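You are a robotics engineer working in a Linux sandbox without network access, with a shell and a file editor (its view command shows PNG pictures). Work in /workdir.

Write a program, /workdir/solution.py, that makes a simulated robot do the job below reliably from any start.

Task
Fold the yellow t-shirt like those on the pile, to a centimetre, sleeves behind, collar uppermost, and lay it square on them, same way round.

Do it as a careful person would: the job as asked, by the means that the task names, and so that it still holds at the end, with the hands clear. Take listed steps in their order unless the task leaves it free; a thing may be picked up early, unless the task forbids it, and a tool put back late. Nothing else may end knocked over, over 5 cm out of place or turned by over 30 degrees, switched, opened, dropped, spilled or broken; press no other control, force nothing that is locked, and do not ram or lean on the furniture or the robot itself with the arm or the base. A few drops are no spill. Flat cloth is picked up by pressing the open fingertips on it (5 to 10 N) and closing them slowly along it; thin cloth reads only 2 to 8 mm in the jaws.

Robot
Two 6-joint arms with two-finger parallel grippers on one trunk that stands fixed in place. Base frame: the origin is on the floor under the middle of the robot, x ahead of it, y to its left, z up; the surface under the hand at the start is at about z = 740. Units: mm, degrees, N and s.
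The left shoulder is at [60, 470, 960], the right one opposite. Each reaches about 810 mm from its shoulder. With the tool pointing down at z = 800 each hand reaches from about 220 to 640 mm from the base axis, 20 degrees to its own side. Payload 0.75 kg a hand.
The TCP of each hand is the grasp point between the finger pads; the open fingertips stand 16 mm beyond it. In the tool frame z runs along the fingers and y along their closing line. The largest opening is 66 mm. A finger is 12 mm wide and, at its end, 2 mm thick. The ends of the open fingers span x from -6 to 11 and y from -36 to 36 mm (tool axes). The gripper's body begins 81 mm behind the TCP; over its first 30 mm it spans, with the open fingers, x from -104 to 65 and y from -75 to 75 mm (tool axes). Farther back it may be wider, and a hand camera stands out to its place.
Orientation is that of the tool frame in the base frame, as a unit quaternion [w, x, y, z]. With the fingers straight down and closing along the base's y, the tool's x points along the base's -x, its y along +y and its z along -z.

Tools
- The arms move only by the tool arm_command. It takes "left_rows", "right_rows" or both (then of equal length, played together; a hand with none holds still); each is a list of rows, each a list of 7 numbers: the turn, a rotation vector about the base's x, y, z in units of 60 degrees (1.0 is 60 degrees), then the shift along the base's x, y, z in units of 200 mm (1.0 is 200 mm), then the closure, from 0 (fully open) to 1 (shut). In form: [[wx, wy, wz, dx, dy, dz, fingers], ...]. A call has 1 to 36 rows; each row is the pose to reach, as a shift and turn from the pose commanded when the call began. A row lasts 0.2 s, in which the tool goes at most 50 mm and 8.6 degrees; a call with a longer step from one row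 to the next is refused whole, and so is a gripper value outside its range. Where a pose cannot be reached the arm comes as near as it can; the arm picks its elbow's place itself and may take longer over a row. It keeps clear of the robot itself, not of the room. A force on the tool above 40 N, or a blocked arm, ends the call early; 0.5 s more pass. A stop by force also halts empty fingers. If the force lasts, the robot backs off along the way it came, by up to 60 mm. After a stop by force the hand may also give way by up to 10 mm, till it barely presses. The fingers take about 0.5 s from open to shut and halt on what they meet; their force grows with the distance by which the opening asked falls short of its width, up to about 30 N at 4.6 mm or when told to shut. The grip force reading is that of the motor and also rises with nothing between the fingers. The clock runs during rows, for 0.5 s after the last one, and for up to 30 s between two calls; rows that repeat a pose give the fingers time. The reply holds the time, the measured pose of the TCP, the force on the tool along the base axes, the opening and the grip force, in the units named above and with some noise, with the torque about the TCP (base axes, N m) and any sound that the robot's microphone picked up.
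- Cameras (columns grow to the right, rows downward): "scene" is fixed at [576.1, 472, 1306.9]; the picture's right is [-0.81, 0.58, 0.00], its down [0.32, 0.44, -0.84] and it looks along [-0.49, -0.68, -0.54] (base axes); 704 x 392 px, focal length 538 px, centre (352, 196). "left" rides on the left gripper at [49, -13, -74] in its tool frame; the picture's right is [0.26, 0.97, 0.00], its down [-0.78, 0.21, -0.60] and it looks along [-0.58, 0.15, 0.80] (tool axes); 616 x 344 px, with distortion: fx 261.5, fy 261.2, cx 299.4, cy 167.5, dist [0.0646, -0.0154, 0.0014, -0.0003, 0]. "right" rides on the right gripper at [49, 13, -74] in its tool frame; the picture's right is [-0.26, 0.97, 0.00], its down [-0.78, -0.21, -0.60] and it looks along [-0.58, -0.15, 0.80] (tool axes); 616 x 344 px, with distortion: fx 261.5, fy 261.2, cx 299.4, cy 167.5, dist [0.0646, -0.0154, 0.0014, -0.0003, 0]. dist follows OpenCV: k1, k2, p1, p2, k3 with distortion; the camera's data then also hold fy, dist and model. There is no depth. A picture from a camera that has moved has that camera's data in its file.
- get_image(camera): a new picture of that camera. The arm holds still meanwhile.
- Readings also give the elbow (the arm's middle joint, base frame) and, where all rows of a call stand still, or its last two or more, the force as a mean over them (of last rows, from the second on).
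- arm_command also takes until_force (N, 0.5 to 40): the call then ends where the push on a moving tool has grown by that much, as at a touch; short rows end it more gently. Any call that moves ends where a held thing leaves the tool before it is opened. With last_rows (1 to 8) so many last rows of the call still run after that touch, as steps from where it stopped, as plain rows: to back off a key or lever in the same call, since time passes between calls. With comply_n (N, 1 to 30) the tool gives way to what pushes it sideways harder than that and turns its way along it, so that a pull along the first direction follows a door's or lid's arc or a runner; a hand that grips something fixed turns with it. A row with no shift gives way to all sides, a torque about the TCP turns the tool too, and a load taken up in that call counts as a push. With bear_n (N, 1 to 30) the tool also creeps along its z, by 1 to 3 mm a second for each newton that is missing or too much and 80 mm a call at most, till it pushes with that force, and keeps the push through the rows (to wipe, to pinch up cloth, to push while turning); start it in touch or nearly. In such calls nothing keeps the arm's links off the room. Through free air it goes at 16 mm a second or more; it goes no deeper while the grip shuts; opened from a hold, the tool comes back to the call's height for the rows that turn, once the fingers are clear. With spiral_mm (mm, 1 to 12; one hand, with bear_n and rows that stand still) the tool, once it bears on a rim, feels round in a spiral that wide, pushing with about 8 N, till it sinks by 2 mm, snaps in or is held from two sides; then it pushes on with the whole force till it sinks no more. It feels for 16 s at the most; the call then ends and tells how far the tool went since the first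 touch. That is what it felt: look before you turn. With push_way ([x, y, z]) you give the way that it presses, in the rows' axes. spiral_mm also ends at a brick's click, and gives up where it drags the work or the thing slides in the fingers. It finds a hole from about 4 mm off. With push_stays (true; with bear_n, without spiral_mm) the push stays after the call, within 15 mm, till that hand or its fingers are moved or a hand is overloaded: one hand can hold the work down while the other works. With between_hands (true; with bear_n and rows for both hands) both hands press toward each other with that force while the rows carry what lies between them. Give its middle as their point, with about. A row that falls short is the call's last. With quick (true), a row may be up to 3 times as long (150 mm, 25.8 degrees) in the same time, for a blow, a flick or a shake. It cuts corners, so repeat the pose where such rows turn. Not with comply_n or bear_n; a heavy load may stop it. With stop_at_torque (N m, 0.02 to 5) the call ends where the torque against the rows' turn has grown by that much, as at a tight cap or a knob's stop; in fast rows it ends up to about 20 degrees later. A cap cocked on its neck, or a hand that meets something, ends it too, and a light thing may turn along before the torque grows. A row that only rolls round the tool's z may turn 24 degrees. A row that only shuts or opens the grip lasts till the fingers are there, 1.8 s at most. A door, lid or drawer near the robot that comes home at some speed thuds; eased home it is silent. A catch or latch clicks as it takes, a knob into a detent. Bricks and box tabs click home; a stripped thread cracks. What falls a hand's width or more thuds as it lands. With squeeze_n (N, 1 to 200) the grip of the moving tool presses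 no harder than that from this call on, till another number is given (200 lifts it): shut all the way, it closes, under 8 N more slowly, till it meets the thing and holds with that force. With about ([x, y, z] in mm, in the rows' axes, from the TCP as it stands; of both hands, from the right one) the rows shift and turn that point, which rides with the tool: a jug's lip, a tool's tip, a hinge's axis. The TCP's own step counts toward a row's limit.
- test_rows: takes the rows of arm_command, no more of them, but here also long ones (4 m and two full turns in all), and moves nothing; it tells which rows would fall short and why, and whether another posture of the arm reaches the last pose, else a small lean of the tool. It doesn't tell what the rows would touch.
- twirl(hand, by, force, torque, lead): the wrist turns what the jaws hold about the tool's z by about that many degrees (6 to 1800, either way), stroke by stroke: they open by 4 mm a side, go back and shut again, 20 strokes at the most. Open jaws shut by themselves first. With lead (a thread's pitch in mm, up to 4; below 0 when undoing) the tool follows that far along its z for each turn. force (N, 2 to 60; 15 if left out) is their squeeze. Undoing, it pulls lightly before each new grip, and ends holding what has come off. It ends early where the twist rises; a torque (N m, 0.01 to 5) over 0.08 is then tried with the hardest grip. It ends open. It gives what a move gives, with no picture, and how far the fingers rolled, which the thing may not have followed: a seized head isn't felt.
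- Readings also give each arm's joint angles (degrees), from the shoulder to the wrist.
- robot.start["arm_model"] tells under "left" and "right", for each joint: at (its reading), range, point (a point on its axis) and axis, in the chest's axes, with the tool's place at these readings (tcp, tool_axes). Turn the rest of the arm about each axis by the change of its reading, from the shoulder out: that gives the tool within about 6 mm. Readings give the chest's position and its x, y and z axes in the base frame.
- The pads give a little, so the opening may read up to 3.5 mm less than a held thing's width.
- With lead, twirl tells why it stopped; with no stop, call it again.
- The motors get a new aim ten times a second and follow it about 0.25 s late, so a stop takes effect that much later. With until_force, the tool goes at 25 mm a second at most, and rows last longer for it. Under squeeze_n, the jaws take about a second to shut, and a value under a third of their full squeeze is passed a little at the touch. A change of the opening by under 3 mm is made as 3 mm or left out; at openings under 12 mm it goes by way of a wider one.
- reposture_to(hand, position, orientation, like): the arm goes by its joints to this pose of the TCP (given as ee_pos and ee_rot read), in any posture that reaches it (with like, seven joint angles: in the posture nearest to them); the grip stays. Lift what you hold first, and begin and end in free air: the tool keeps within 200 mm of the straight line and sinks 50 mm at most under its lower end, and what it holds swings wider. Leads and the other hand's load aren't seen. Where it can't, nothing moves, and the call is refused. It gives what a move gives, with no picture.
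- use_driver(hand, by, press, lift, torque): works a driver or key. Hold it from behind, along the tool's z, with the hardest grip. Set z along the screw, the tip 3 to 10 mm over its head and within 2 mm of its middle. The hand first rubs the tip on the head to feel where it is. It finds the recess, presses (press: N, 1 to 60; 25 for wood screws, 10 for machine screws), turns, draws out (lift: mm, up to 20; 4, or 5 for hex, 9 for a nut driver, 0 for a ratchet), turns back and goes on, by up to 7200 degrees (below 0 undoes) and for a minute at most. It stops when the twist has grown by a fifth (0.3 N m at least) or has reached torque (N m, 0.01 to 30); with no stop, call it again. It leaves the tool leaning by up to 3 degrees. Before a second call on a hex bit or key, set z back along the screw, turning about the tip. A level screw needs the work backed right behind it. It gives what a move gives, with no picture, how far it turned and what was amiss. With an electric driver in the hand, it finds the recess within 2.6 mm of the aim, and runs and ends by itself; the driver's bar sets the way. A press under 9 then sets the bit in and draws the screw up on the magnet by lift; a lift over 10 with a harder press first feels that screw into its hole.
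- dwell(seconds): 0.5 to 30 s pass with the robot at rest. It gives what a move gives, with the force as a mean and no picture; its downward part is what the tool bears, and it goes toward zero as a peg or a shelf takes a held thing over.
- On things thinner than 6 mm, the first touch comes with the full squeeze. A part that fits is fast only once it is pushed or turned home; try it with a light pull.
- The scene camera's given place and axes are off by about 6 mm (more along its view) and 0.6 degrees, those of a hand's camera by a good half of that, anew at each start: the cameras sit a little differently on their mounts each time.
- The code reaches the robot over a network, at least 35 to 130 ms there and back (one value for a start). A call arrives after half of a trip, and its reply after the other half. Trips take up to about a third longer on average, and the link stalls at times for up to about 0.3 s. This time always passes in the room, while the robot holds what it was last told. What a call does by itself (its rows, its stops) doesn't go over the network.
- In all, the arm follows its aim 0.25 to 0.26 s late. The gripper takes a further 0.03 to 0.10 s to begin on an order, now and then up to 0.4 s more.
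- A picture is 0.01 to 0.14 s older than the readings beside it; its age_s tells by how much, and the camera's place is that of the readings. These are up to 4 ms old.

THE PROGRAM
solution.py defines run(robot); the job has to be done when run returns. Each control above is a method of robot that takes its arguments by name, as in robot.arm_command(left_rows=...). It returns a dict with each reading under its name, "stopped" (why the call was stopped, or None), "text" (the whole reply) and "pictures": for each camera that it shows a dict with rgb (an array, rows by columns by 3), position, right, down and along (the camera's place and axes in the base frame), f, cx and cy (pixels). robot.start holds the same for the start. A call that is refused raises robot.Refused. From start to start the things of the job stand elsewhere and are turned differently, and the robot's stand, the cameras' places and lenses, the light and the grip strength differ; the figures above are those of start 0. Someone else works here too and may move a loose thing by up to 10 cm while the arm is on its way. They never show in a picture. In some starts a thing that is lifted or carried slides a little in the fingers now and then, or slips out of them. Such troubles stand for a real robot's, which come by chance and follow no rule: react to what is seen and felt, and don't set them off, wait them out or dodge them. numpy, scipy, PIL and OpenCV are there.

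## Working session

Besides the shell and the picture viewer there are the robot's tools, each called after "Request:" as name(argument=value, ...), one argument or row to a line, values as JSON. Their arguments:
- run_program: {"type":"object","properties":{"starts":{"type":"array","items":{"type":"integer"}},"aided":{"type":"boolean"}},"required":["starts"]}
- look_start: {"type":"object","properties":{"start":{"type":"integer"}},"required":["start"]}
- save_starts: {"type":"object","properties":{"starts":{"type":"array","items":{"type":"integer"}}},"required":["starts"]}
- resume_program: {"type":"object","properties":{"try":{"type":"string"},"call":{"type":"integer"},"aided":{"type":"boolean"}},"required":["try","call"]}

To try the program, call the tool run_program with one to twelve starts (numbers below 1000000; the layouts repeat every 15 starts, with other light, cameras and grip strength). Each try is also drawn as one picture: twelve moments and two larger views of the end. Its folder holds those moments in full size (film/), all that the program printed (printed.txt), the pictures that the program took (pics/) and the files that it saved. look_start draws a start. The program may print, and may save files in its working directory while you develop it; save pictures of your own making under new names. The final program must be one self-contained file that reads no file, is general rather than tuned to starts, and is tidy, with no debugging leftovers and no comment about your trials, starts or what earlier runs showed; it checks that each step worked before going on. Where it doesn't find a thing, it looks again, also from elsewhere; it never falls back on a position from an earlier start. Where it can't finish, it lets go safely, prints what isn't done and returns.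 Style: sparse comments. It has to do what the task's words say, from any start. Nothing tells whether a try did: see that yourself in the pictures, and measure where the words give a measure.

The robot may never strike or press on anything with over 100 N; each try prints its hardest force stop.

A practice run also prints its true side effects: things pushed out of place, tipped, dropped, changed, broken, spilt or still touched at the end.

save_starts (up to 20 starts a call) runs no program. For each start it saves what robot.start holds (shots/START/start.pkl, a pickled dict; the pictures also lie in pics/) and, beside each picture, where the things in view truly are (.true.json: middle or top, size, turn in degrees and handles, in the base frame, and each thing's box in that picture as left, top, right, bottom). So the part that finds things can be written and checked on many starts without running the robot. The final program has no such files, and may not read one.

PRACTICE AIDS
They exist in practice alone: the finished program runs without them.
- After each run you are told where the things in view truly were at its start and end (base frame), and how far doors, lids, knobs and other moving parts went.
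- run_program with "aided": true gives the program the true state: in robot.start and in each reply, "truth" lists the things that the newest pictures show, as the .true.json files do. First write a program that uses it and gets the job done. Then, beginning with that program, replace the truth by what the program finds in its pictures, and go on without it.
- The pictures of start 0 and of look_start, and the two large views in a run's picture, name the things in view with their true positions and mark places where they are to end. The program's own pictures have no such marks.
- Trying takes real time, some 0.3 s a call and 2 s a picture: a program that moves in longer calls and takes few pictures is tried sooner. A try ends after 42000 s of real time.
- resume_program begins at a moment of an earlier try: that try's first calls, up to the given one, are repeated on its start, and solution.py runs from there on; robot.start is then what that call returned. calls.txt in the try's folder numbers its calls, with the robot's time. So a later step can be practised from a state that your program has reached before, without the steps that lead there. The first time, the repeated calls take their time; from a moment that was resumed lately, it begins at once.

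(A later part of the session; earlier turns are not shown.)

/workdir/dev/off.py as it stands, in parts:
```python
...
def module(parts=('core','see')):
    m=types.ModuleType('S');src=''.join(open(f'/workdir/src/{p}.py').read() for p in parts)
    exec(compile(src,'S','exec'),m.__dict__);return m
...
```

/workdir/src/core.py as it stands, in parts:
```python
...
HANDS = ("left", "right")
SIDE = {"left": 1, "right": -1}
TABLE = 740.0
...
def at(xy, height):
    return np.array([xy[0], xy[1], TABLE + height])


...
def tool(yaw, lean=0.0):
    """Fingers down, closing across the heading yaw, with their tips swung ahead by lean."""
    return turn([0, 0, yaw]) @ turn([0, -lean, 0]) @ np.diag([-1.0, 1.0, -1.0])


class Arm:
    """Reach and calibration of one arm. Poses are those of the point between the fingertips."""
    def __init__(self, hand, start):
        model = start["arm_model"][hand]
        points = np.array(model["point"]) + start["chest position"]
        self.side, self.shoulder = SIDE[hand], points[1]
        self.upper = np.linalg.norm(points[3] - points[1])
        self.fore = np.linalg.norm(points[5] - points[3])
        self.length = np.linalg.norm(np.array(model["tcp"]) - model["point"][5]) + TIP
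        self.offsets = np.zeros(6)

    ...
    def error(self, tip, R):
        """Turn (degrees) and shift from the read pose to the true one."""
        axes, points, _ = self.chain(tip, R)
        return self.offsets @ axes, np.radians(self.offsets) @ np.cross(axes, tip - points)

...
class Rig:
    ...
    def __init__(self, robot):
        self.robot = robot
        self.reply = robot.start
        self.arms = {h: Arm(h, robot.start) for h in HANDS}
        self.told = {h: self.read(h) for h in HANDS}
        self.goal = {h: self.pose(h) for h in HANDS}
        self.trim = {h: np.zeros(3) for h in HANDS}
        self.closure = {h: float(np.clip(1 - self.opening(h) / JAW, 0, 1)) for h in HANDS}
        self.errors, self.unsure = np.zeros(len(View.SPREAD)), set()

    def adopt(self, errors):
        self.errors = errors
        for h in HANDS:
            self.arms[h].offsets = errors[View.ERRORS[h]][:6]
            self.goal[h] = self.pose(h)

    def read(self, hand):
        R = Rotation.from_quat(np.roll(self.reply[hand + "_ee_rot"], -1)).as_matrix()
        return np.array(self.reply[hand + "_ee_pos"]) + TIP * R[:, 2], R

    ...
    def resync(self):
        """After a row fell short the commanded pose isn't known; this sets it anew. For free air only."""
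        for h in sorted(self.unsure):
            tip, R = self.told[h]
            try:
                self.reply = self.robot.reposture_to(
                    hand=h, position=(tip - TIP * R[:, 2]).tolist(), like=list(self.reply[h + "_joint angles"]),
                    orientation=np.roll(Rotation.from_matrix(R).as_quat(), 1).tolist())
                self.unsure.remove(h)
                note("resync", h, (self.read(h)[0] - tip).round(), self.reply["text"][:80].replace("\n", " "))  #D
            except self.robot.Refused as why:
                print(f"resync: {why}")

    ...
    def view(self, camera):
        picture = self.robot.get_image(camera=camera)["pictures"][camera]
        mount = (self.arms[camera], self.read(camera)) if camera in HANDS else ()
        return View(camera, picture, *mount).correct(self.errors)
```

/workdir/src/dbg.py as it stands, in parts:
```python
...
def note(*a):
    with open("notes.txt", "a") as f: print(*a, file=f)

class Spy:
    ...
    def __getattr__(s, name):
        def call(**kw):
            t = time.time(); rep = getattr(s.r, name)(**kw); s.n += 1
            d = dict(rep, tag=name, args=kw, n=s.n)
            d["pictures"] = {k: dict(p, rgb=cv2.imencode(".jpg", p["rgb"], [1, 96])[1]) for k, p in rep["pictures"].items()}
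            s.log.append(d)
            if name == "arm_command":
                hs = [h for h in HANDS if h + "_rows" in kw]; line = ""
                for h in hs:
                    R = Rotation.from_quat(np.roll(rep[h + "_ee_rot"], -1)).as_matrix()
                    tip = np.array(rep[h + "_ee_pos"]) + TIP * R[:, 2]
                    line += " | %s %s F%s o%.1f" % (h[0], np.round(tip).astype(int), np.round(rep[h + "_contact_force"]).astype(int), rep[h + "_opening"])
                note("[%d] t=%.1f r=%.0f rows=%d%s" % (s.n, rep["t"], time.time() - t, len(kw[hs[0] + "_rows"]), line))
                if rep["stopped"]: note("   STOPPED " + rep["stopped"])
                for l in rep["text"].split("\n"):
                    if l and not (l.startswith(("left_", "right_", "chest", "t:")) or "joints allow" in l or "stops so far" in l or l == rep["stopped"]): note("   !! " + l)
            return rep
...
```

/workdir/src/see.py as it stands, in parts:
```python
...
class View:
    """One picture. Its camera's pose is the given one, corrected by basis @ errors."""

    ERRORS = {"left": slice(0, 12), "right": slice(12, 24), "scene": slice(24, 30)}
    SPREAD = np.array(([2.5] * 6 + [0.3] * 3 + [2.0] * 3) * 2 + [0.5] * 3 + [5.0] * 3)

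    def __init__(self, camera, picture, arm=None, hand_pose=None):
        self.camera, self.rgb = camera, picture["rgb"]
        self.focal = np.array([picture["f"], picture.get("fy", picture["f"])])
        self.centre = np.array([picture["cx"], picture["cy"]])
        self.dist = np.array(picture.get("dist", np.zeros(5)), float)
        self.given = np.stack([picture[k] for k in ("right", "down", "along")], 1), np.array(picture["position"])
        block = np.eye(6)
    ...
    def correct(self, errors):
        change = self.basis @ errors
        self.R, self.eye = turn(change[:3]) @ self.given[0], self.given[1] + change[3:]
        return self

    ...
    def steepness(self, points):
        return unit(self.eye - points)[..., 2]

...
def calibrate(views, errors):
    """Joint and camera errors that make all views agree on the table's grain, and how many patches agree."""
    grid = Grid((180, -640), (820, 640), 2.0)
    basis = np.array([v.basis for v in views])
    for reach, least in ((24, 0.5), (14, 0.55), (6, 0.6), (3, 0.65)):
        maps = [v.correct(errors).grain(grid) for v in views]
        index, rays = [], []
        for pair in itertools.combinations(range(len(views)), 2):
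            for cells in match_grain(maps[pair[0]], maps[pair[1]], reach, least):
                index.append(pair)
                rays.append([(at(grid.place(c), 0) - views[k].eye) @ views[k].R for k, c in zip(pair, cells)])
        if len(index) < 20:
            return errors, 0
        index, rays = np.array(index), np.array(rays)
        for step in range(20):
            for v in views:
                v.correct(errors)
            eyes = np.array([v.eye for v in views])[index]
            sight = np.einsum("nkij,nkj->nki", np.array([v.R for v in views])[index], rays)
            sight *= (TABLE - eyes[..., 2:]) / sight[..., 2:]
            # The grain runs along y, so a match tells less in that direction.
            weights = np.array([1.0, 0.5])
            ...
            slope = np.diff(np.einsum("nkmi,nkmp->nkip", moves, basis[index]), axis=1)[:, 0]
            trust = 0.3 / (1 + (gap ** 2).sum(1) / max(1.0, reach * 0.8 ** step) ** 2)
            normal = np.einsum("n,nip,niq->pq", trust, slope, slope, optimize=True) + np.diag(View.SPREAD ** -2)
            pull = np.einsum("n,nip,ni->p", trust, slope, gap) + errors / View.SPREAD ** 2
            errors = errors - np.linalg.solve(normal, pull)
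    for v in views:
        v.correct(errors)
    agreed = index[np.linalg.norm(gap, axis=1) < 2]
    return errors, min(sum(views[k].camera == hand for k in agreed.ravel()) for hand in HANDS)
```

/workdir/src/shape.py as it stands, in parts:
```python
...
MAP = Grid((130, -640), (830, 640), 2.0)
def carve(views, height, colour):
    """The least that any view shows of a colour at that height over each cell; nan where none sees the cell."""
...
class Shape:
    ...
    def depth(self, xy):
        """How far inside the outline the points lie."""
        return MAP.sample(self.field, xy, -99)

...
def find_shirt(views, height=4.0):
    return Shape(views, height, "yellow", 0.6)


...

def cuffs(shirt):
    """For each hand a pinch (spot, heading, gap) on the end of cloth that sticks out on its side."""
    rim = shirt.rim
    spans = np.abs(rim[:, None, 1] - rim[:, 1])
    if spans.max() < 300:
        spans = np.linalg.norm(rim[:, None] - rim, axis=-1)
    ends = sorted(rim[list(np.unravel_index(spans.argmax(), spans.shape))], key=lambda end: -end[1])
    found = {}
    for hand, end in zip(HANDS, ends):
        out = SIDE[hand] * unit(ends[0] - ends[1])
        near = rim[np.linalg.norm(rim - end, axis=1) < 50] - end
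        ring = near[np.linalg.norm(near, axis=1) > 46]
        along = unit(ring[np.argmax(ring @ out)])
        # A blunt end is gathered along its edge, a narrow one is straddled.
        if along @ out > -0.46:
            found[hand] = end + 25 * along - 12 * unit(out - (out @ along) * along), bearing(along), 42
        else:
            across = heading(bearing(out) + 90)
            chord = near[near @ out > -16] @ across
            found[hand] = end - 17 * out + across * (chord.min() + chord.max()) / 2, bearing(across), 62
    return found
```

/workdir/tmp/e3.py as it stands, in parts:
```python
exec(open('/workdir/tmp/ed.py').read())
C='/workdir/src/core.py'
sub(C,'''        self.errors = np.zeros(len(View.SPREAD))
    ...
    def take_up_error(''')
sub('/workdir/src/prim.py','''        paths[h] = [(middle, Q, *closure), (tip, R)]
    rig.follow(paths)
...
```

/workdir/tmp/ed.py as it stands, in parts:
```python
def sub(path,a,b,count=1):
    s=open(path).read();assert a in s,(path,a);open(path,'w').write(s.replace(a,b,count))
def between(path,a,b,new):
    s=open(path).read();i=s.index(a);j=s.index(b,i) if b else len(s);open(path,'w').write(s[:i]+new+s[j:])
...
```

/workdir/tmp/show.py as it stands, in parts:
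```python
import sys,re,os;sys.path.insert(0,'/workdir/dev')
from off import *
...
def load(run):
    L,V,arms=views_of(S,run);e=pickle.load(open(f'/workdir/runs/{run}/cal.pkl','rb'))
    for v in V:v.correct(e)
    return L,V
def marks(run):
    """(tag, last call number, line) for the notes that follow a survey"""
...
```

```bash
cd /workdir; for r in 030_start136 028_start121 030_start126; do echo == $r; grep -E '^(home|place|push|pile seen|SHIFTED|high)' runs/$r/notes.txt | cut -c1-130; done; ls shots | wc -l; python - <<'E'
import glob,cv2,numpy as np
out=[]
for d in glob.glob('/workdir/shots/*/pics'):
    for c in('left','right','scene'):
        f=glob.glob(d+f'/*{c}.png')
        if f:
            im=cv2.imread(f[0]);out.append((round(float((im.min(-1)>250).mean()),2),round(float((im.max(-1)>252).mean()),2),d.split('/')[-2],c))
out.sort(reverse=True);print(len(out),out[:14])
E
```

```text
== 030_start136
home [ 545.80957731 -161.66317295] 12.28104872875474
place 25
pile seen [ 546. -162.] 12 1.1 1.0
push right (498.2-80.4j) (565-154.8j) 283.0 (572.1-245.2j) 14.0
pile seen [ 597. -244.] 8 1.3 1.0
push right (569.7-156.6j) (616.6-244.9j) 276.8 (613.1-335.6j) 5.6
pile seen [ 615. -341.] 3 1.5 1.0
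SHIFTED -31
SHIFTED -31
pile seen [ 615. -341.] 3 1.5 1.0
push right (664.1-429.1j) (659.2-329.2j) 108.4 (589.3-267.7j) 34.0
pile seen [ 588. -258.] 33 1.3 1.0
push right (489-214.5j) (494.8-228.3j) 305.9 (592.8-264.5j) 39.2
pile seen [ 591. -259.] 34 1.6 1.0
push right (490.7-217.3j) (491.7-232.2j) 306.5 (594.5-264.3j) 39.4
pile seen [ 595. -264.] 38 1.6 1.0
push right (662.3-325.9j) (546.7-278.4j) 121.0 (535.8-183.4j) 24.4
pile seen [ 544. -184.] 23 1.4 1.0
push right (565.5-272.5j) (567.4-257.6j) 111.9 (539.6-171.9j) 21.0
pile seen [ 541. -173.] 23 1.3 1.0
SHIFTED 27
SHIFTED -3
== 028_start121
home [ 545.28189368 -160.14105715] 12.700878952676504
place 25
pile seen [ 546. -160.] 13 1.2 1.0
push right (512-75.4j) (560-190.8j) 284.4 (581.8-277.9j) 16.2
pile seen [ 580. -286.] 11 1.4 1.0
push right (547.6-200.3j) (576.2-247.3j) 282.6 (592.4-335.9j) 13.9
pile seen [ 594. -343.] 10 1.5 1.0
SHIFTED -22
SHIFTED -22
pile seen [ 593. -344.] 10 1.4 1.0
push right (653.5-424.4j) (670.7-325.9j) 116.7 (570.5-294.1j) 43.3
pile seen [ 574. -290.] 43 1.5 1.0
push right (646.8-344.9j) (527.1-308.9j) 126.6 (506.9-215.5j) 30.0
pile seen [ 517. -210.] 35 1.5 1.0
SHIFTED 27
pile seen [ 517. -210.] 35 1.4 1.0
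push right (401.5-217j) (446.8-185.7j) 23.4 (550.4-195.6j) 12.2
pile seen [ 558. -207.] 17 1.3 1.0
push right (540.5-306.4j) (549.4-269.5j) 100.9 (552.9-179.3j) 5.3
pile seen [ 556. -176.] 12 1.3 1.0
SHIFTED -3
== 030_start126
home [ 512.26405418 -246.87264979] 27.991445145153108
place 25
pile seen [ 514. -247.] 28 1.5 1.0
push right (485.1-160.6j) (546.3-239.6j) 288.7 (544.3-331.8j) 9.7
pile seen [ 547. -341.] 3 1.7 1.0
SHIFTED -31
SHIFTED -31
pile seen [ 547. -341.] 2 1.6 1.0
push right (610.8-428.8j) (620.7-354.5j) 107.2 (535-301.3j) 32.0
pile seen [ 531. -302.] 30 1.6 1.0
push right (601.9-364.9j) (493.6-302.7j) 118.9 (469.4-214.2j) 27.7
pile seen [ 480. -213.] 26 1.5 1.0
SHIFTED 9
pile seen [ 480. -212.] 26 1.4 1.0
high 105 [  22. -184.]
pile seen [ 479. -217.] 25 3.5 1.0
push right (414-148.1j) (458.9-179.8j) 298.3 (502.6-258.1j) 31.9
pile seen [ 518. -261.] 26 4.2 1.0
SHIFTED -7
15
45 [(0.08, 0.11, '13', 'scene'), (0.08, 0.11, '10', 'left'), (0.04, 0.06, '12', 'right'), (0.04, 0.05, '12', 'scene'), (0.02, 0.03, '4', 'right'), (0.02, 0.02, '14', 'scene'), (0.01, 0.01, '4', 'scene'), (0.0, 0.06, '8', 'right'), (0.0, 0.05, '9', 'scene'), (0.0, 0.04, '1', 'scene'), (0.0, 0.02, '14', 'right'), (0.0, 0.01, '8', 'scene'), (0.0, 0.01, '7', 'right'), (0.0, 0.0, '9', 'right')]
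```

```bash
cd /workdir; cat dev/off.py | head -60; ls runs/030_start130 runs/030_start130/pics; python - <<'E'
import glob,cv2,numpy as np
fs=sorted(glob.glob('/workdir/runs/030_start130/pics/*left.png'))
ims=[cv2.imread(f) for f in fs][:6]
while len(ims)<6: ims.append(ims[0]*0)
cv2.imwrite('/workdir/tmp/a.png',np.vstack([np.hstack(ims[:3]),np.hstack(ims[3:6])]))
for f in fs:
    im=cv2.imread(f);print(f[-14:],[(im[...,c]>252).mean().round(2) for c in range(3)])
E
```

```text
# offline helpers
import sys,pickle,types,time,os
import numpy as np
def module(parts=('core','see')):
    m=types.ModuleType('S');src=''.join(open(f'/workdir/src/{p}.py').read() for p in parts)
    exec(compile(src,'S','exec'),m.__dict__);return m
def views_of(S,run):
    L=pickle.load(open(f'/workdir/runs/{run}/log.pkl','rb'));V=[]
    arms={h:S.Arm(h,L[0]) for h in S.HANDS}
    for n,d in enumerate(L):
        if 'left_ee_pos' in d:last=d
        for k,p in d['pictures'].items():
            if p['rgb'].ndim<3:p=dict(p,rgb=cv2.imdecode(p['rgb'],1))
            if k=='scene':v=S.View(k,p)
            else:
                R=S.Rotation.from_quat(np.roll(last[k+'_ee_rot'],-1)).as_matrix()
                v=S.View(k,p,arms[k],(np.array(last[k+'_ee_pos'])+16*R[:,2],R))
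            v.n=n;v.truth=d.get('truth');v.last=last;V.append(v)
    return L,V,arms
def shirt(truth):
    for t in truth or []:
        if 'yellow' in t['name']:return t
import cv2
def mosaic(S,views,grid,height=3):
    P=grid.points(height);acc=0;W=0
    for v in views:
        rgb=v.rgb.astype(np.float32);b=cv2.GaussianBlur(rgb,(0,0),1)
        ref=np.percentile(b.mean(-1),85)
        dark=(b.max(-1)<0.5*ref)&(b.max(-1)-b.min(-1)<0.12*ref)
        ok=cv2.erode(np.float32(~dark),np.ones((7,7)),borderValue=0)
        ok=cv2.GaussianBlur(ok,(0,0),2)*ok
        d=np.linalg.norm(P-v.eye,axis=-1)
        w=v.warp(ok,P)*v.steepness(P)**8*(v.focal[0]/d)**4
        acc=acc+v.warp(rgb*190/ref,P)*w[...,None];W=W+w
    return np.clip(acc/(W[...,None]+1e-12),0,255).astype(np.uint8)
def annotate(img,grid,truth=None,text='',zoom=1,ticks=100):
    im=cv2.resize(np.ascontiguousarray(img[::-1,::-1]),None,fx=zoom,fy=zoom,interpolation=cv2.INTER_CUBIC)
    px=lambda p:tuple(int(round(a)) for a in ((np.array(grid.shape)-0.5-grid.cells(p[:2]))*zoom)[::-1])
    for x in range(-1000,1000,ticks):
        cv2.putText(im,str(x),(0,px([x,0])[1]+4),0,0.33,(255,255,255));cv2.putText(im,str(x),(px([0,x])[0]-10,im.shape[0]-3),0,0.33,(255,255,255))
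        for y in range(-1000,1000,ticks):cv2.drawMarker(im,px([x,y]),(0,0,0),cv2.MARKER_CROSS,5)
    t=shirt(truth)
    if t and 'own_corners' in t:
        for p in t['own_corners']:cv2.circle(im,px(p),3,(255,0,0),1)
        if 'neck' in t:cv2.circle(im,px(t['neck']),3,(0,0,255),1)
    cv2.putText(im,text,(30,14),0,0.5,(255,0,0))
    return im,px
def sheet(ims,cols,out):
    H=max(i.shape[0] for i in ims);W=max(i.shape[1] for i in ims);rows=(len(ims)+cols-1)//cols
    M=np.zeros((rows*H,cols*W,3),np.uint8)
    for j,i in enumerate(ims):M[j//cols*H:j//cols*H+i.shape[0],j%cols*W:j%cols*W+i.shape[1]]=i
    cv2.imwrite(out,M[...,::-1])
runs/030_start130:
cal.pkl
calls.txt
film
film.png
log.pkl
notes.txt
pics
printed.txt
solution.py

runs/030_start130/pics:
000_left.json
000_left.png
000_right.json
000_right.png
000_scene.json
000_scene.png
002_left.json
002_left.png
003_right.json
003_right.png
004_scene.json
004_scene.png
007_left.json
007_left.png
008_right.json
008_right.png
010_left.json
010_left.png
011_right.json
011_right.png
014_left.json
014_left.png
015_right.json
015_right.png
018_left.json
018_left.png
019_right.json
019_right.png
021_left.json
021_left.png
022_right.json
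022_right.png
024_left.json
024_left.png
025_right.json
025_right.png
s/000_left.png [np.float64(0.5), np.float64(0.6), np.float64(0.61)]
s/002_left.png [np.float64(0.45), np.float64(0.48), np.float64(0.47)]
s/007_left.png [np.float64(0.44), np.float64(0.47), np.float64(0.46)]
s/010_left.png [np.float64(0.51), np.float64(0.58), np.float64(0.6)]
s/014_left.png [np.float64(0.44), np.float64(0.49), np.float64(0.51)]
s/018_left.png [np.float64(0.48), np.float64(0.5), np.float64(0.51)]
s/021_left.png [np.float64(0.49), np.float64(0.58), np.float64(0.6)]
s/024_left.png [np.float64(0.47), np.float64(0.5), np.float64(0.53)]
```

View /workdir/tmp/a.png

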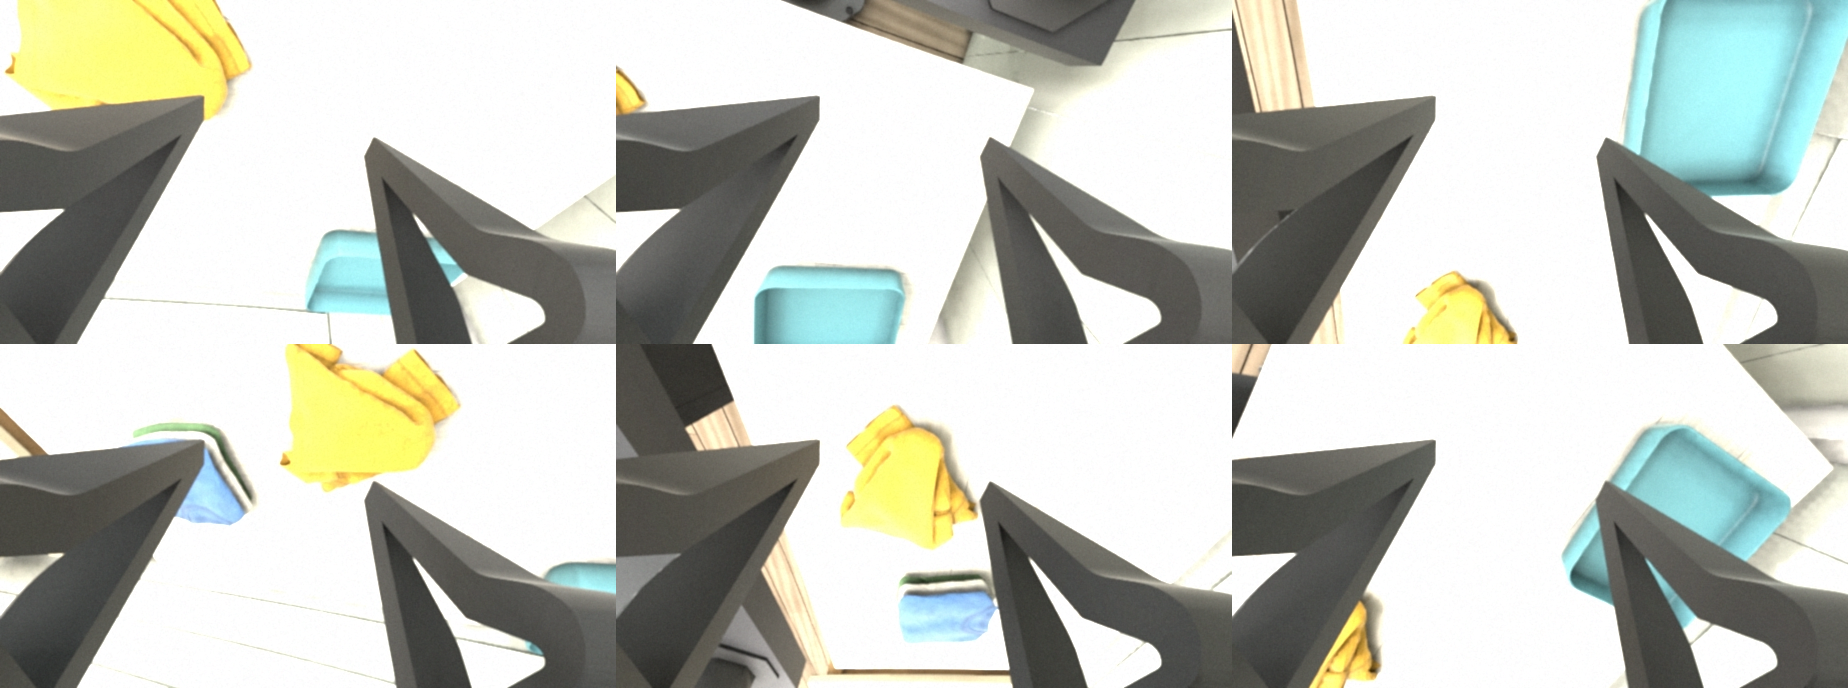

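```bash
cd /workdir; cat tmp/ed.py; cat > tmp/e1.py <<'E'
exec(open('/workdir/tmp/ed.py').read())
S='/workdir/src/see.py';H='/workdir/src/shape.py';C='/workdir/src/core.py';P='/workdir/src/prim.py'
sub(S,'''and how many patches agree."""''','''and the hands that saw too little of it."""''')
sub(S,"            return errors, 0\n","            return errors, HANDS\n")
sub(S,'''    return errors, min(sum(views[k].camera == hand for k in agreed.ravel()) for hand in HANDS)
''','''    note("cal", [sum(views[k].camera == hand for k in agreed.ravel()) for hand in HANDS])  #D
    return errors, [hand for hand in HANDS if sum(views[k].camera == hand for k in agreed.ravel()) < 100]
''')
sub(H,'''def cuffs(shirt):''','''class Sighting:
    """The shirt's outline in one view, to be compared with the shirt as other cameras see it."""

    def __init__(self, view, shirt, height):
        yellow, points = carve([view], height, "yellow"), MAP.points(height)
        inside, outside = (ndimage.binary_opening(mask, iterations=2) for mask in (yellow > 0.6, yellow < 0.6))
        rim = inside & ndimage.binary_dilation(outside) & shirt.seen & (shirt.field > -70)
        self.rays = (points[rim & (view.steepness(points) > 0.75)][::4] - view.eye) @ view.R
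        self.view, self.shirt, self.height = view, shirt, height

    def gaps(self, errors):
        view = self.view.correct(errors)
        sight = self.rays @ view.R.T
        return self.shirt.depth(view.eye[:2] + sight[:, :2] * (TABLE + self.height - view.eye[2]) / sight[:, 2:]) - 1


def match_outlines(sightings, errors):
    """Joint and camera errors that make the sightings agree, for cameras to which the table looks plain white."""
    free = np.unique(np.r_[tuple(View.ERRORS[s.view.camera] for s in sightings)])
    errors = errors.copy()

    def misfit(values):
        errors[free] = values
        gaps = np.concatenate([s.gaps(errors) for s in sightings])
        return np.append(values / View.SPREAD[free], 0.3 * np.sign(gaps) * np.sqrt(np.log1p((gaps / 4) ** 2)))
    errors[free] = optimize.least_squares(misfit, errors[free], x_scale=View.SPREAD[free], max_nfev=40).x
    return errors


def cuffs(shirt):''')
sub(C,'''        self.errors, self.unsure = np.zeros(len(View.SPREAD)), set()
''','''        self.errors, self.unsure = np.zeros(len(View.SPREAD)), set()
        self.dazzled, self.sightings = [], []
''')
sub(C,'''    def read(self, hand):''','''    def realign(self, views, height):
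        """Sets the dazzled cameras by the shirt's outline, and gives the views back corrected."""
        if self.dazzled:
            shirt = find_shirt([v for v in views if v.camera not in self.dazzled] + [self.view("scene")], height)
            self.sightings += [Sighting(v, shirt, height) for v in views if v.camera in self.dazzled]
            self.adopt(match_outlines(self.sightings, self.errors))
        return [v.correct(self.errors) for v in views]

    def read(self, hand):''')
E
python tmp/e1.py; cat > tmp/dz.py <<'E'
import sys;sys.path.insert(0,'/workdir/tmp');sys.path.insert(0,'/workdir/dev')
from show import *
S.note=print
for run in sys.argv[1:]:
  L,V=load(run);e=pickle.load(open(f'/workdir/runs/{run}/cal.pkl','rb'));M=marks(run)
  for hand in S.HANDS:
    arm=S.Arm(hand,L[0]);s=S.SIDE[hand]
    def err(x):
        out=[]
        for p in ((400,s*180),(610,s*110),(400,-s*20)):
            tip=S.at(p,0);R=S.tool(-s*20,10);arm.offsets=(x-e)[S.View.ERRORS[hand]][:6];out.append(arm.error(tip,R)[1].round().astype(int).tolist())
        return str(out).replace(' ','')
    x=e.copy();x[S.View.ERRORS[hand]]=0;line=run[9:]+hand[0]+' '+err(x);sights=[]
    scene=[v for v in V if v.camera=='scene'][-1:]
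    n0=M[0][1]
    groups=[([v for v in V if v.n<=n0+3],10)]+[([v for v in V if n-3<=v.n<=n+3],4) for t,n,l in M[1:4]]
    for k,(W,h) in enumerate(groups):
        for v in W:v.correct(x)
        sh=S.find_shirt([v for v in W if v.camera!=hand],h)
        sights+=[S.Sighting(v,sh,h) for v in W if v.camera==hand]
        x=S.match_outlines(sights,x)
        if k in(0,1,3):line+=' > '+err(x)
    print(line,flush=True)
E
time python tmp/dz.py 030_start125 030_start128 030_start129 030_start131 030_start134
```

```text
def sub(path,a,b,count=1):
    s=open(path).read();assert a in s,(path,a);open(path,'w').write(s.replace(a,b,count))
def between(path,a,b,new):
    s=open(path).read();i=s.index(a);j=s.index(b,i) if b else len(s);open(path,'w').write(s[:i]+new+s[j:])
J='/workdir/src/job.py'
125l [[-2,7,1],[-3,8,2],[1,8,2]] > [[4,6,-10],[1,10,-14],[6,7,-13]] > [[4,1,-1],[1,4,-1],[4,1,-1]] > [[4,0,-1],[2,4,-1],[4,1,-1]]
125r [[-2,5,-1],[-2,5,-2],[-3,4,-2]] > [[-4,1,-7],[-4,2,-11],[-5,0,-10]] > [[-4,3,-5],[-4,5,-7],[-5,3,-7]] > [[-3,3,-5],[-3,5,-7],[-5,3,-6]]
128l [[-6,13,-1],[-6,12,0],[-1,14,0]] > [[6,7,-10],[2,14,-15],[8,9,-14]] > [[3,0,-5],[-1,4,-8],[2,2,-7]] > [[1,0,-4],[-1,2,-6],[0,1,-6]]
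128r [[-4,7,2],[-5,7,3],[-6,6,4]] > [[1,0,0],[0,-2,0],[1,-1,0]] > [[0,2,-1],[-2,2,-1],[-2,1,-1]] > [[0,2,-1],[-2,2,-2],[-2,2,-2]]
129l [[3,-6,1],[5,-7,1],[1,-8,1]] > [[-2,9,-14],[1,8,-21],[3,8,-19]] > [[-3,0,-7],[-2,-2,-10],[-3,0,-9]] > [[-4,-1,-7],[-3,-3,-11],[-4,-1,-10]]
129r [[1,-7,-1],[1,-6,-1],[3,-6,-1]] > [[-8,-1,-11],[-7,4,-16],[-8,0,-15]] > [[-7,-1,-11],[-6,3,-16],[-7,-1,-15]] > [[-7,0,-8],[-5,5,-12],[-7,1,-11]]
131l [[3,-8,2],[4,-5,3],[2,-7,3]] > [[-4,6,-9],[-3,5,-13],[-1,6,-12]] > [[-6,-2,-3],[-4,-5,-5],[-6,-2,-4]] > [[-6,-1,-3],[-4,-4,-5],[-5,-1,-5]]
131r [[6,2,2],[4,-1,2],[5,2,2]] > [[-1,-1,-11],[-2,-2,-16],[-1,-2,-15]] > [[-3,2,-13],[-5,3,-19],[-5,1,-18]] > [[-3,4,-12],[-6,4,-18],[-6,3,-16]]
134l [[-3,-2,-3],[-5,-4,-5],[-5,-2,-4]] > [[4,10,-18],[2,15,-26],[7,11,-24]] > [[1,0,-9],[-2,3,-14],[0,2,-13]] > [[0,-1,-10],[-3,0,-14],[-2,0,-13]]
134r [[-4,-11,-2],[-6,-12,-2],[-1,-13,-1]] > [[-1,6,-8],[-7,4,-11],[-6,3,-11]] > [[-2,4,-7],[-6,4,-11],[-5,3,-10]] > [[-2,3,-6],[-4,4,-9],[-5,2,-8]]
real	1m5.019s
user	1m5.610s
sys	0m3.847s
```

```bash
cd /workdir; python - <<'E'
import glob,pickle,numpy as np
np.set_printoptions(precision=2,suppress=True,linewidth=160)
E=[pickle.load(open(f,'rb')) for f in glob.glob('/workdir/runs/0[23]*/cal.pkl') if 'start130' not in f and not f.split('/')[-2][:3] in('026','027','029')]
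E=np.unique(np.round([e for e in E if len(e)==30],3),axis=0);A=np.vstack([E[:,:12],E[:,12:24]]);print(len(E))
print(A.mean(0));print(A.std(0));print(np.corrcoef(A[:,:6].T))
E
```

```text
36
[-0.12  0.1  -0.13  0.   -0.46  0.04 -0.06 -0.09 -0.01 -0.25  0.26 -0.67]
[0.96 0.43 0.5  2.09 1.59 2.45 0.21 0.2  0.05 2.87 2.06 3.08]
[[ 1.   -0.27  0.15 -0.81  0.16 -0.09]
 [-0.27  1.   -0.65  0.21 -0.13 -0.16]
 [ 0.15 -0.65  1.   -0.12  0.14  0.33]
 [-0.81  0.21 -0.12  1.   -0.2   0.04]
 [ 0.16 -0.13  0.14 -0.2   1.    0.11]
 [-0.09 -0.16  0.33  0.04  0.11  1.  ]]
```

```bash
cd /workdir; cat > tmp/e1.py <<'E'
exec(open('/workdir/tmp/ed.py').read())
S='/workdir/src/see.py';H='/workdir/src/shape.py'
sub(S,"([2.5] * 6 + [0.3] * 3 + [2.0] * 3)","([1.2, 0.5, 0.5, 2.5, 2.0, 2.5] + [0.3] * 3 + [2.0] * 3)")
sub(H,"/ sight[:, 2:]) - 1","/ sight[:, 2:])")
between(H,"        gaps = np.concatenate([s.gaps(errors)","    errors[free] = optimize",'''        # One view shows a little more cloth than several agree on, so only the differences of the gaps count.
        gaps = np.concatenate([g - g.mean() for g in (s.gaps(errors) for s in sightings) if len(g)] + [[0]])
        return np.append(values / View.SPREAD[free], 0.3 * np.sign(gaps) * np.sqrt(np.log1p((gaps / 4) ** 2)))
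''')
E
python tmp/e1.py; time python tmp/dz.py 030_start125 030_start128 030_start129 030_start131 030_start134
```

```text
125l [[-2,7,1],[-3,8,2],[1,8,2]] > [[2,3,0],[1,4,1],[3,3,0]] > [[2,2,1],[2,4,2],[3,2,2]] > [[3,2,2],[2,4,3],[4,2,2]]
125r [[-2,5,-1],[-2,5,-2],[-3,4,-2]] > [[-4,3,-2],[-5,5,-2],[-6,2,-2]] > [[-4,4,-2],[-5,6,-4],[-6,4,-3]] > [[-3,4,-2],[-4,6,-3],[-5,4,-3]]
128l [[-6,13,-1],[-6,12,0],[-1,14,0]] > [[1,5,-1],[1,6,-1],[3,5,-1]] > [[2,4,1],[3,5,1],[4,4,1]] > [[0,3,1],[1,3,1],[2,2,1]]
128r [[-4,7,2],[-5,7,3],[-6,6,4]] > [[-2,4,3],[-4,4,4],[-4,3,4]] > [[-3,5,2],[-4,7,2],[-6,5,2]] > [[-2,4,1],[-3,6,2],[-5,4,2]]
129l [[3,-6,1],[5,-7,1],[1,-8,1]] > [[-1,3,-1],[1,2,-2],[1,2,-2]] > [[0,1,1],[1,0,2],[0,0,2]] > [[0,1,1],[1,1,1],[1,1,1]]
129r [[1,-7,-1],[1,-6,-1],[3,-6,-1]] > [[-3,-4,-2],[-2,-2,-2],[-1,-3,-2]] > [[-3,-2,-2],[-2,0,-2],[-2,-2,-2]] > [[-3,-1,-1],[-2,1,-2],[-3,-1,-2]]
131l [[3,-8,2],[4,-5,3],[2,-7,3]] > [[-3,0,-1],[-3,-1,-1],[-3,0,0]] > [[-2,-3,2],[-3,-5,2],[-4,-3,2]] > [[-1,-2,1],[-2,-3,2],[-2,-2,2]]
131r [[6,2,2],[4,-1,2],[5,2,2]] > [[3,-2,0],[2,-5,0],[4,-3,0]] > [[2,-1,-1],[0,-2,-1],[2,-1,-1]] > [[1,0,-1],[0,-1,-1],[1,0,-1]]
134l [[-3,-2,-3],[-5,-4,-5],[-5,-2,-4]] > [[1,3,-4],[0,5,-6],[2,4,-6]] > [[1,1,-3],[0,2,-5],[1,1,-4]] > [[1,0,-3],[-1,1,-4],[0,0,-4]]
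134r [[-4,-11,-2],[-6,-12,-2],[-1,-13,-1]] > [[3,-1,1],[2,-3,2],[3,-1,2]] > [[2,-1,0],[1,-3,1],[2,-1,1]] > [[2,0,0],[0,-2,1],[1,-1,1]]
real	1m8.666s
user	1m9.974s
sys	0m2.861s
```

```bash
cd /workdir; grep -E -A40 '^short 0 \[8' runs/030_start135/notes.txt | cut -c1-175 | grep -v truth | sed -n 2,22p; grep -A10 -m1 '^sleeve' runs/030_start135/notes.txt | cut -c1-120; grep -A8 -m1 '^sleeve' runs/030_start134/notes.txt | cut -c1-120; python - <<'E'
import sys;sys.path.insert(0,'/workdir/dev')
from off import *
S=module(('core',))
for run in ('030_start135','030_start125','030_start128'):
    L=pickle.load(open(f'/workdir/runs/{run}/log.pkl','rb'))
    # the first survey pose recurs; print commanded-minus-read after each travel that precedes a picture
    told={h:np.array(L[0][h+'_ee_pos'],float) for h in S.HANDS};out=[]
    for d,nx in zip(L[1:],L[2:]):
        if d['tag']=='reposture_to':told[d['args']['hand']]=np.array(d['args']['position'])
        if d['tag']!='arm_command':continue
        for h in S.HANDS:
            r=d['args'].get(h+'_rows')
            if r:
                told[h]=told[h]+200*np.array(r[-1][3:6])
                if d['stopped']:told[h]=np.array(d[h+'_ee_pos'],float)
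        if d['stopped']:out.append(f"STOP{d['n']}")
        elif nx['tag']=='get_image' and len(d['args'])==2:out.append(str(d['n'])+':'+''.join(str((np.array(d[h+'_ee_pos'])-told[h]).round().astype(int).tolist()) for h in S.HANDS).replace(' ',''))
    print(run,' '.join([o for i,o in enumerate(out) if 'STOP' in o or i%4==0]))
E
```

```text
[71] t=148.0 r=10 rows=12 | l [411 242 947] F[ 3 -2  2] o65.9 | r [592 -12 829] F[-6 -4  4] o0.0
[72] t=149.6 r=22 rows=5 | r [604  -4 751] F[-6 -4 19] o0.0
[73] t=152.7 r=71 rows=12 | l [385  64 761] F[  7 -10  -4] o65.9
[74] t=157.1 r=111 rows=19 | l [253  51 866] F[ 0 -1 -4] o65.9
[75] t=158.8 r=29 rows=5 | l [279 184 944] F[ 4 -6 -1] o65.9 | r [595 -70 858] F[ 8  4 -5] o0.0
[76] t=162.1 r=8 rows=12 | l [586 -10 845] F[-6  4  4] o0.0 | r [ 412 -212  920] F[ 4  2 -3] o65.9
[77] t=163.7 r=17 rows=5 | l [592 -13 753] F[-7  5 17] o0.0
[78] t=166.8 r=62 rows=12 | r [423 -38 787] F[ 8  6 20] o65.9
[79] t=168.1 r=27 rows=19 | r [431 -28 785] F[-1  0  2] o65.9
   STOPPED stopped in row 4 (right hand): the force on the tool passed its limit at 40 N (the readings are from after the stop) (hand on the other arm); the commanded pose is 
[80] t=170.6 r=58 rows=8 | l [584 -16 768] F[ 3 -4 -4] o33.1 | r [430 -28 827] F[0 2 3] o33.1
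   STOPPED stopped in row 6 (left hand): the force on the tool passed its limit at 40 N (the readings are from after the stop); the commanded pose is now the measured one
[81] t=171.7 r=5 rows=2 | l [583 -17 815] F[ 7 -7 -6] o33.1 | r [427 -30 863] F[ 1  1 -4] o33.1
[82] t=173.7 r=6 rows=6 | l [581  -9 833] F[ 12  -8 -19] o33.1 | r [437 -38 880] F[-4 -6  0] o33.1
[83] t=174.8 r=3 rows=10 | l [569   1 813] F[-2  2  0] o46.0 | r [433 -39 887] F[-3 -3  1] o46.0
   STOPPED stopped in row 2 (left hand): the force on the tool passed its limit at 40 N (the readings are from after the stop); the commanded pose is now the measured one
[84] t=178.4 r=9 rows=15 | l [ 286  322 1095] F[ 5 -3  3] o64.0 | r [ 276 -323 1078] F[6 2 1] o64.0
look again [415.26024873  60.12448181]
[88] t=184.0 r=12 rows=14 | l [ 419  244 1091] F[-7  5 -4] o64.0 | r [ 415 -160 1056] F[-8 -7 -5] o64.0
[91] t=187.4 r=8 rows=12 | l [ 264   55 1078] F[-4 10 -5] o64.0 | r [ 292 -263 1069] F[5 4 3] o64.0
[94] t=191.8 r=10 rows=12 | l [ 448  174 1066] F[-6  4 -4] o64.0 | r [ 439 -161 1037] F[-9 -6 -5] o64.0
sleeve [122. 184.  23.] -32
[122] t=243.9 r=13 rows=9 | l [411 221 889] F[1 0 2] o37.8 | r [ 325 -375 1036] F[5 2 2] o65.9
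[123] t=245.2 r=3 rows=3 | l [409 221 801] F[1 0 2] o37.8
[124] t=246.7 r=23 rows=4 | l [407 224 741] F[-2  1 12] o37.4
[125] t=248.7 r=55 rows=7 | l [395 214 757] F[ 2 -1 -5] o2.3
[126] t=251.6 r=68 rows=11 | l [382   0 793] F[-8 11  0] o2.3
[127] t=253.8 r=47 rows=7 | l [382 -35 844] F[ 0  1 -3] o26.1
[128] t=257.8 r=19 rows=16 | l [ 473  209 1088] F[-7  5 -4] o65.9 | r [ 457 -189 1055] F[-11  -6  -6] o65.9
[131] t=261.2 r=7 rows=12 | l [ 256   25 1070] F[-6 10 -5] o65.9 | r [ 305 -291 1068] F[4 4 2] o65.9
   truth {'corners': [[644, -122, 746], [606, 152, 743], [274, 87, 742], [366, -199, 746]], 'top_z': 771, 'own_corners':
widths [ 66.   58.5  62.   69.5  96.  106. ] [133.  222.5 139.5 138.  138.5 137.5]
sleeve [125. 183.  10.] -32
[104] t=207.4 r=11 rows=9 | l [374 216 876] F[0 0 3] o37.6 | r [ 322 -385 1043] F[6 2 3] o66.1
[105] t=208.7 r=3 rows=3 | l [373 218 791] F[ 1 -1  2] o37.6
[106] t=210.1 r=16 rows=4 | l [375 216 740] F[-2  2 15] o37.2
[107] t=212.8 r=57 rows=7 | l [364 204 755] F[ 0  0 -4] o2.3
[108] t=215.7 r=54 rows=11 | l [364  -5 779] F[-7 11  1] o2.3
[109] t=217.8 r=37 rows=7 | l [369 -46 826] F[  6 -10  -2] o25.8
[110] t=221.9 r=10 rows=17 | l [ 439  207 1067] F[12 -9  6] o66.1 | r [ 454 -206 1066] F[-9 -6 -6] o66.1
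[113] t=225.3 r=7 rows=12 | l [ 213   10 1047] F[-4 10 -5] o66.1 | r [ 309 -320 1077] F[6 2 3] o66.1
030_start135 1:[1,-1,2][6,4,4] 14:[-3,3,1][-2,1,2] 36:[4,0,-9][5,2,-9] STOP62 STOP63 STOP79 STOP80 STOP83 88:[2,-6,16][1,0,-1] 104:[3,-6,13][-2,4,-1] 128:[6,-8,14][1,3,-1] 152:[4,-10,15][1,3,-1] 171:[5,-7,16][0,4,-1] 190:[8,-8,4][1,4,-1]
030_start125 1:[4,0,2][4,2,1] 14:[-1,1,-1][0,1,0] 36:[4,-2,-9][5,3,-9] 64:[5,-4,-7][-1,1,0] STOP78 STOP79 81:[8,-6,-6][3,4,-7] 108:[3,-3,2][5,6,-8] 131:[7,-4,-5][0,1,2] 155:[7,-4,-5][1,2,2] 184:[-11,-21,-94][3,1,-17] 197:[-10,-20,-87][-2,-2,-8] 216:[-8,-21,-84][0,-1,-5]
030_start128 1:[4,-2,2][4,2,3] 14:[2,-2,3][3,4,-2] 32:[0,-1,0][-2,0,3] 56:[-2,-1,1][-2,0,1] 88:[6,-2,-7][-1,-1,2] 112:[3,-5,-7][-2,0,1] 136:[-1,0,-1][2,4,-7] 154:[2,-2,2][5,3,-1] 170:[0,0,-1][-2,0,0] STOP179 186:[6,0,1][4,4,4]
```

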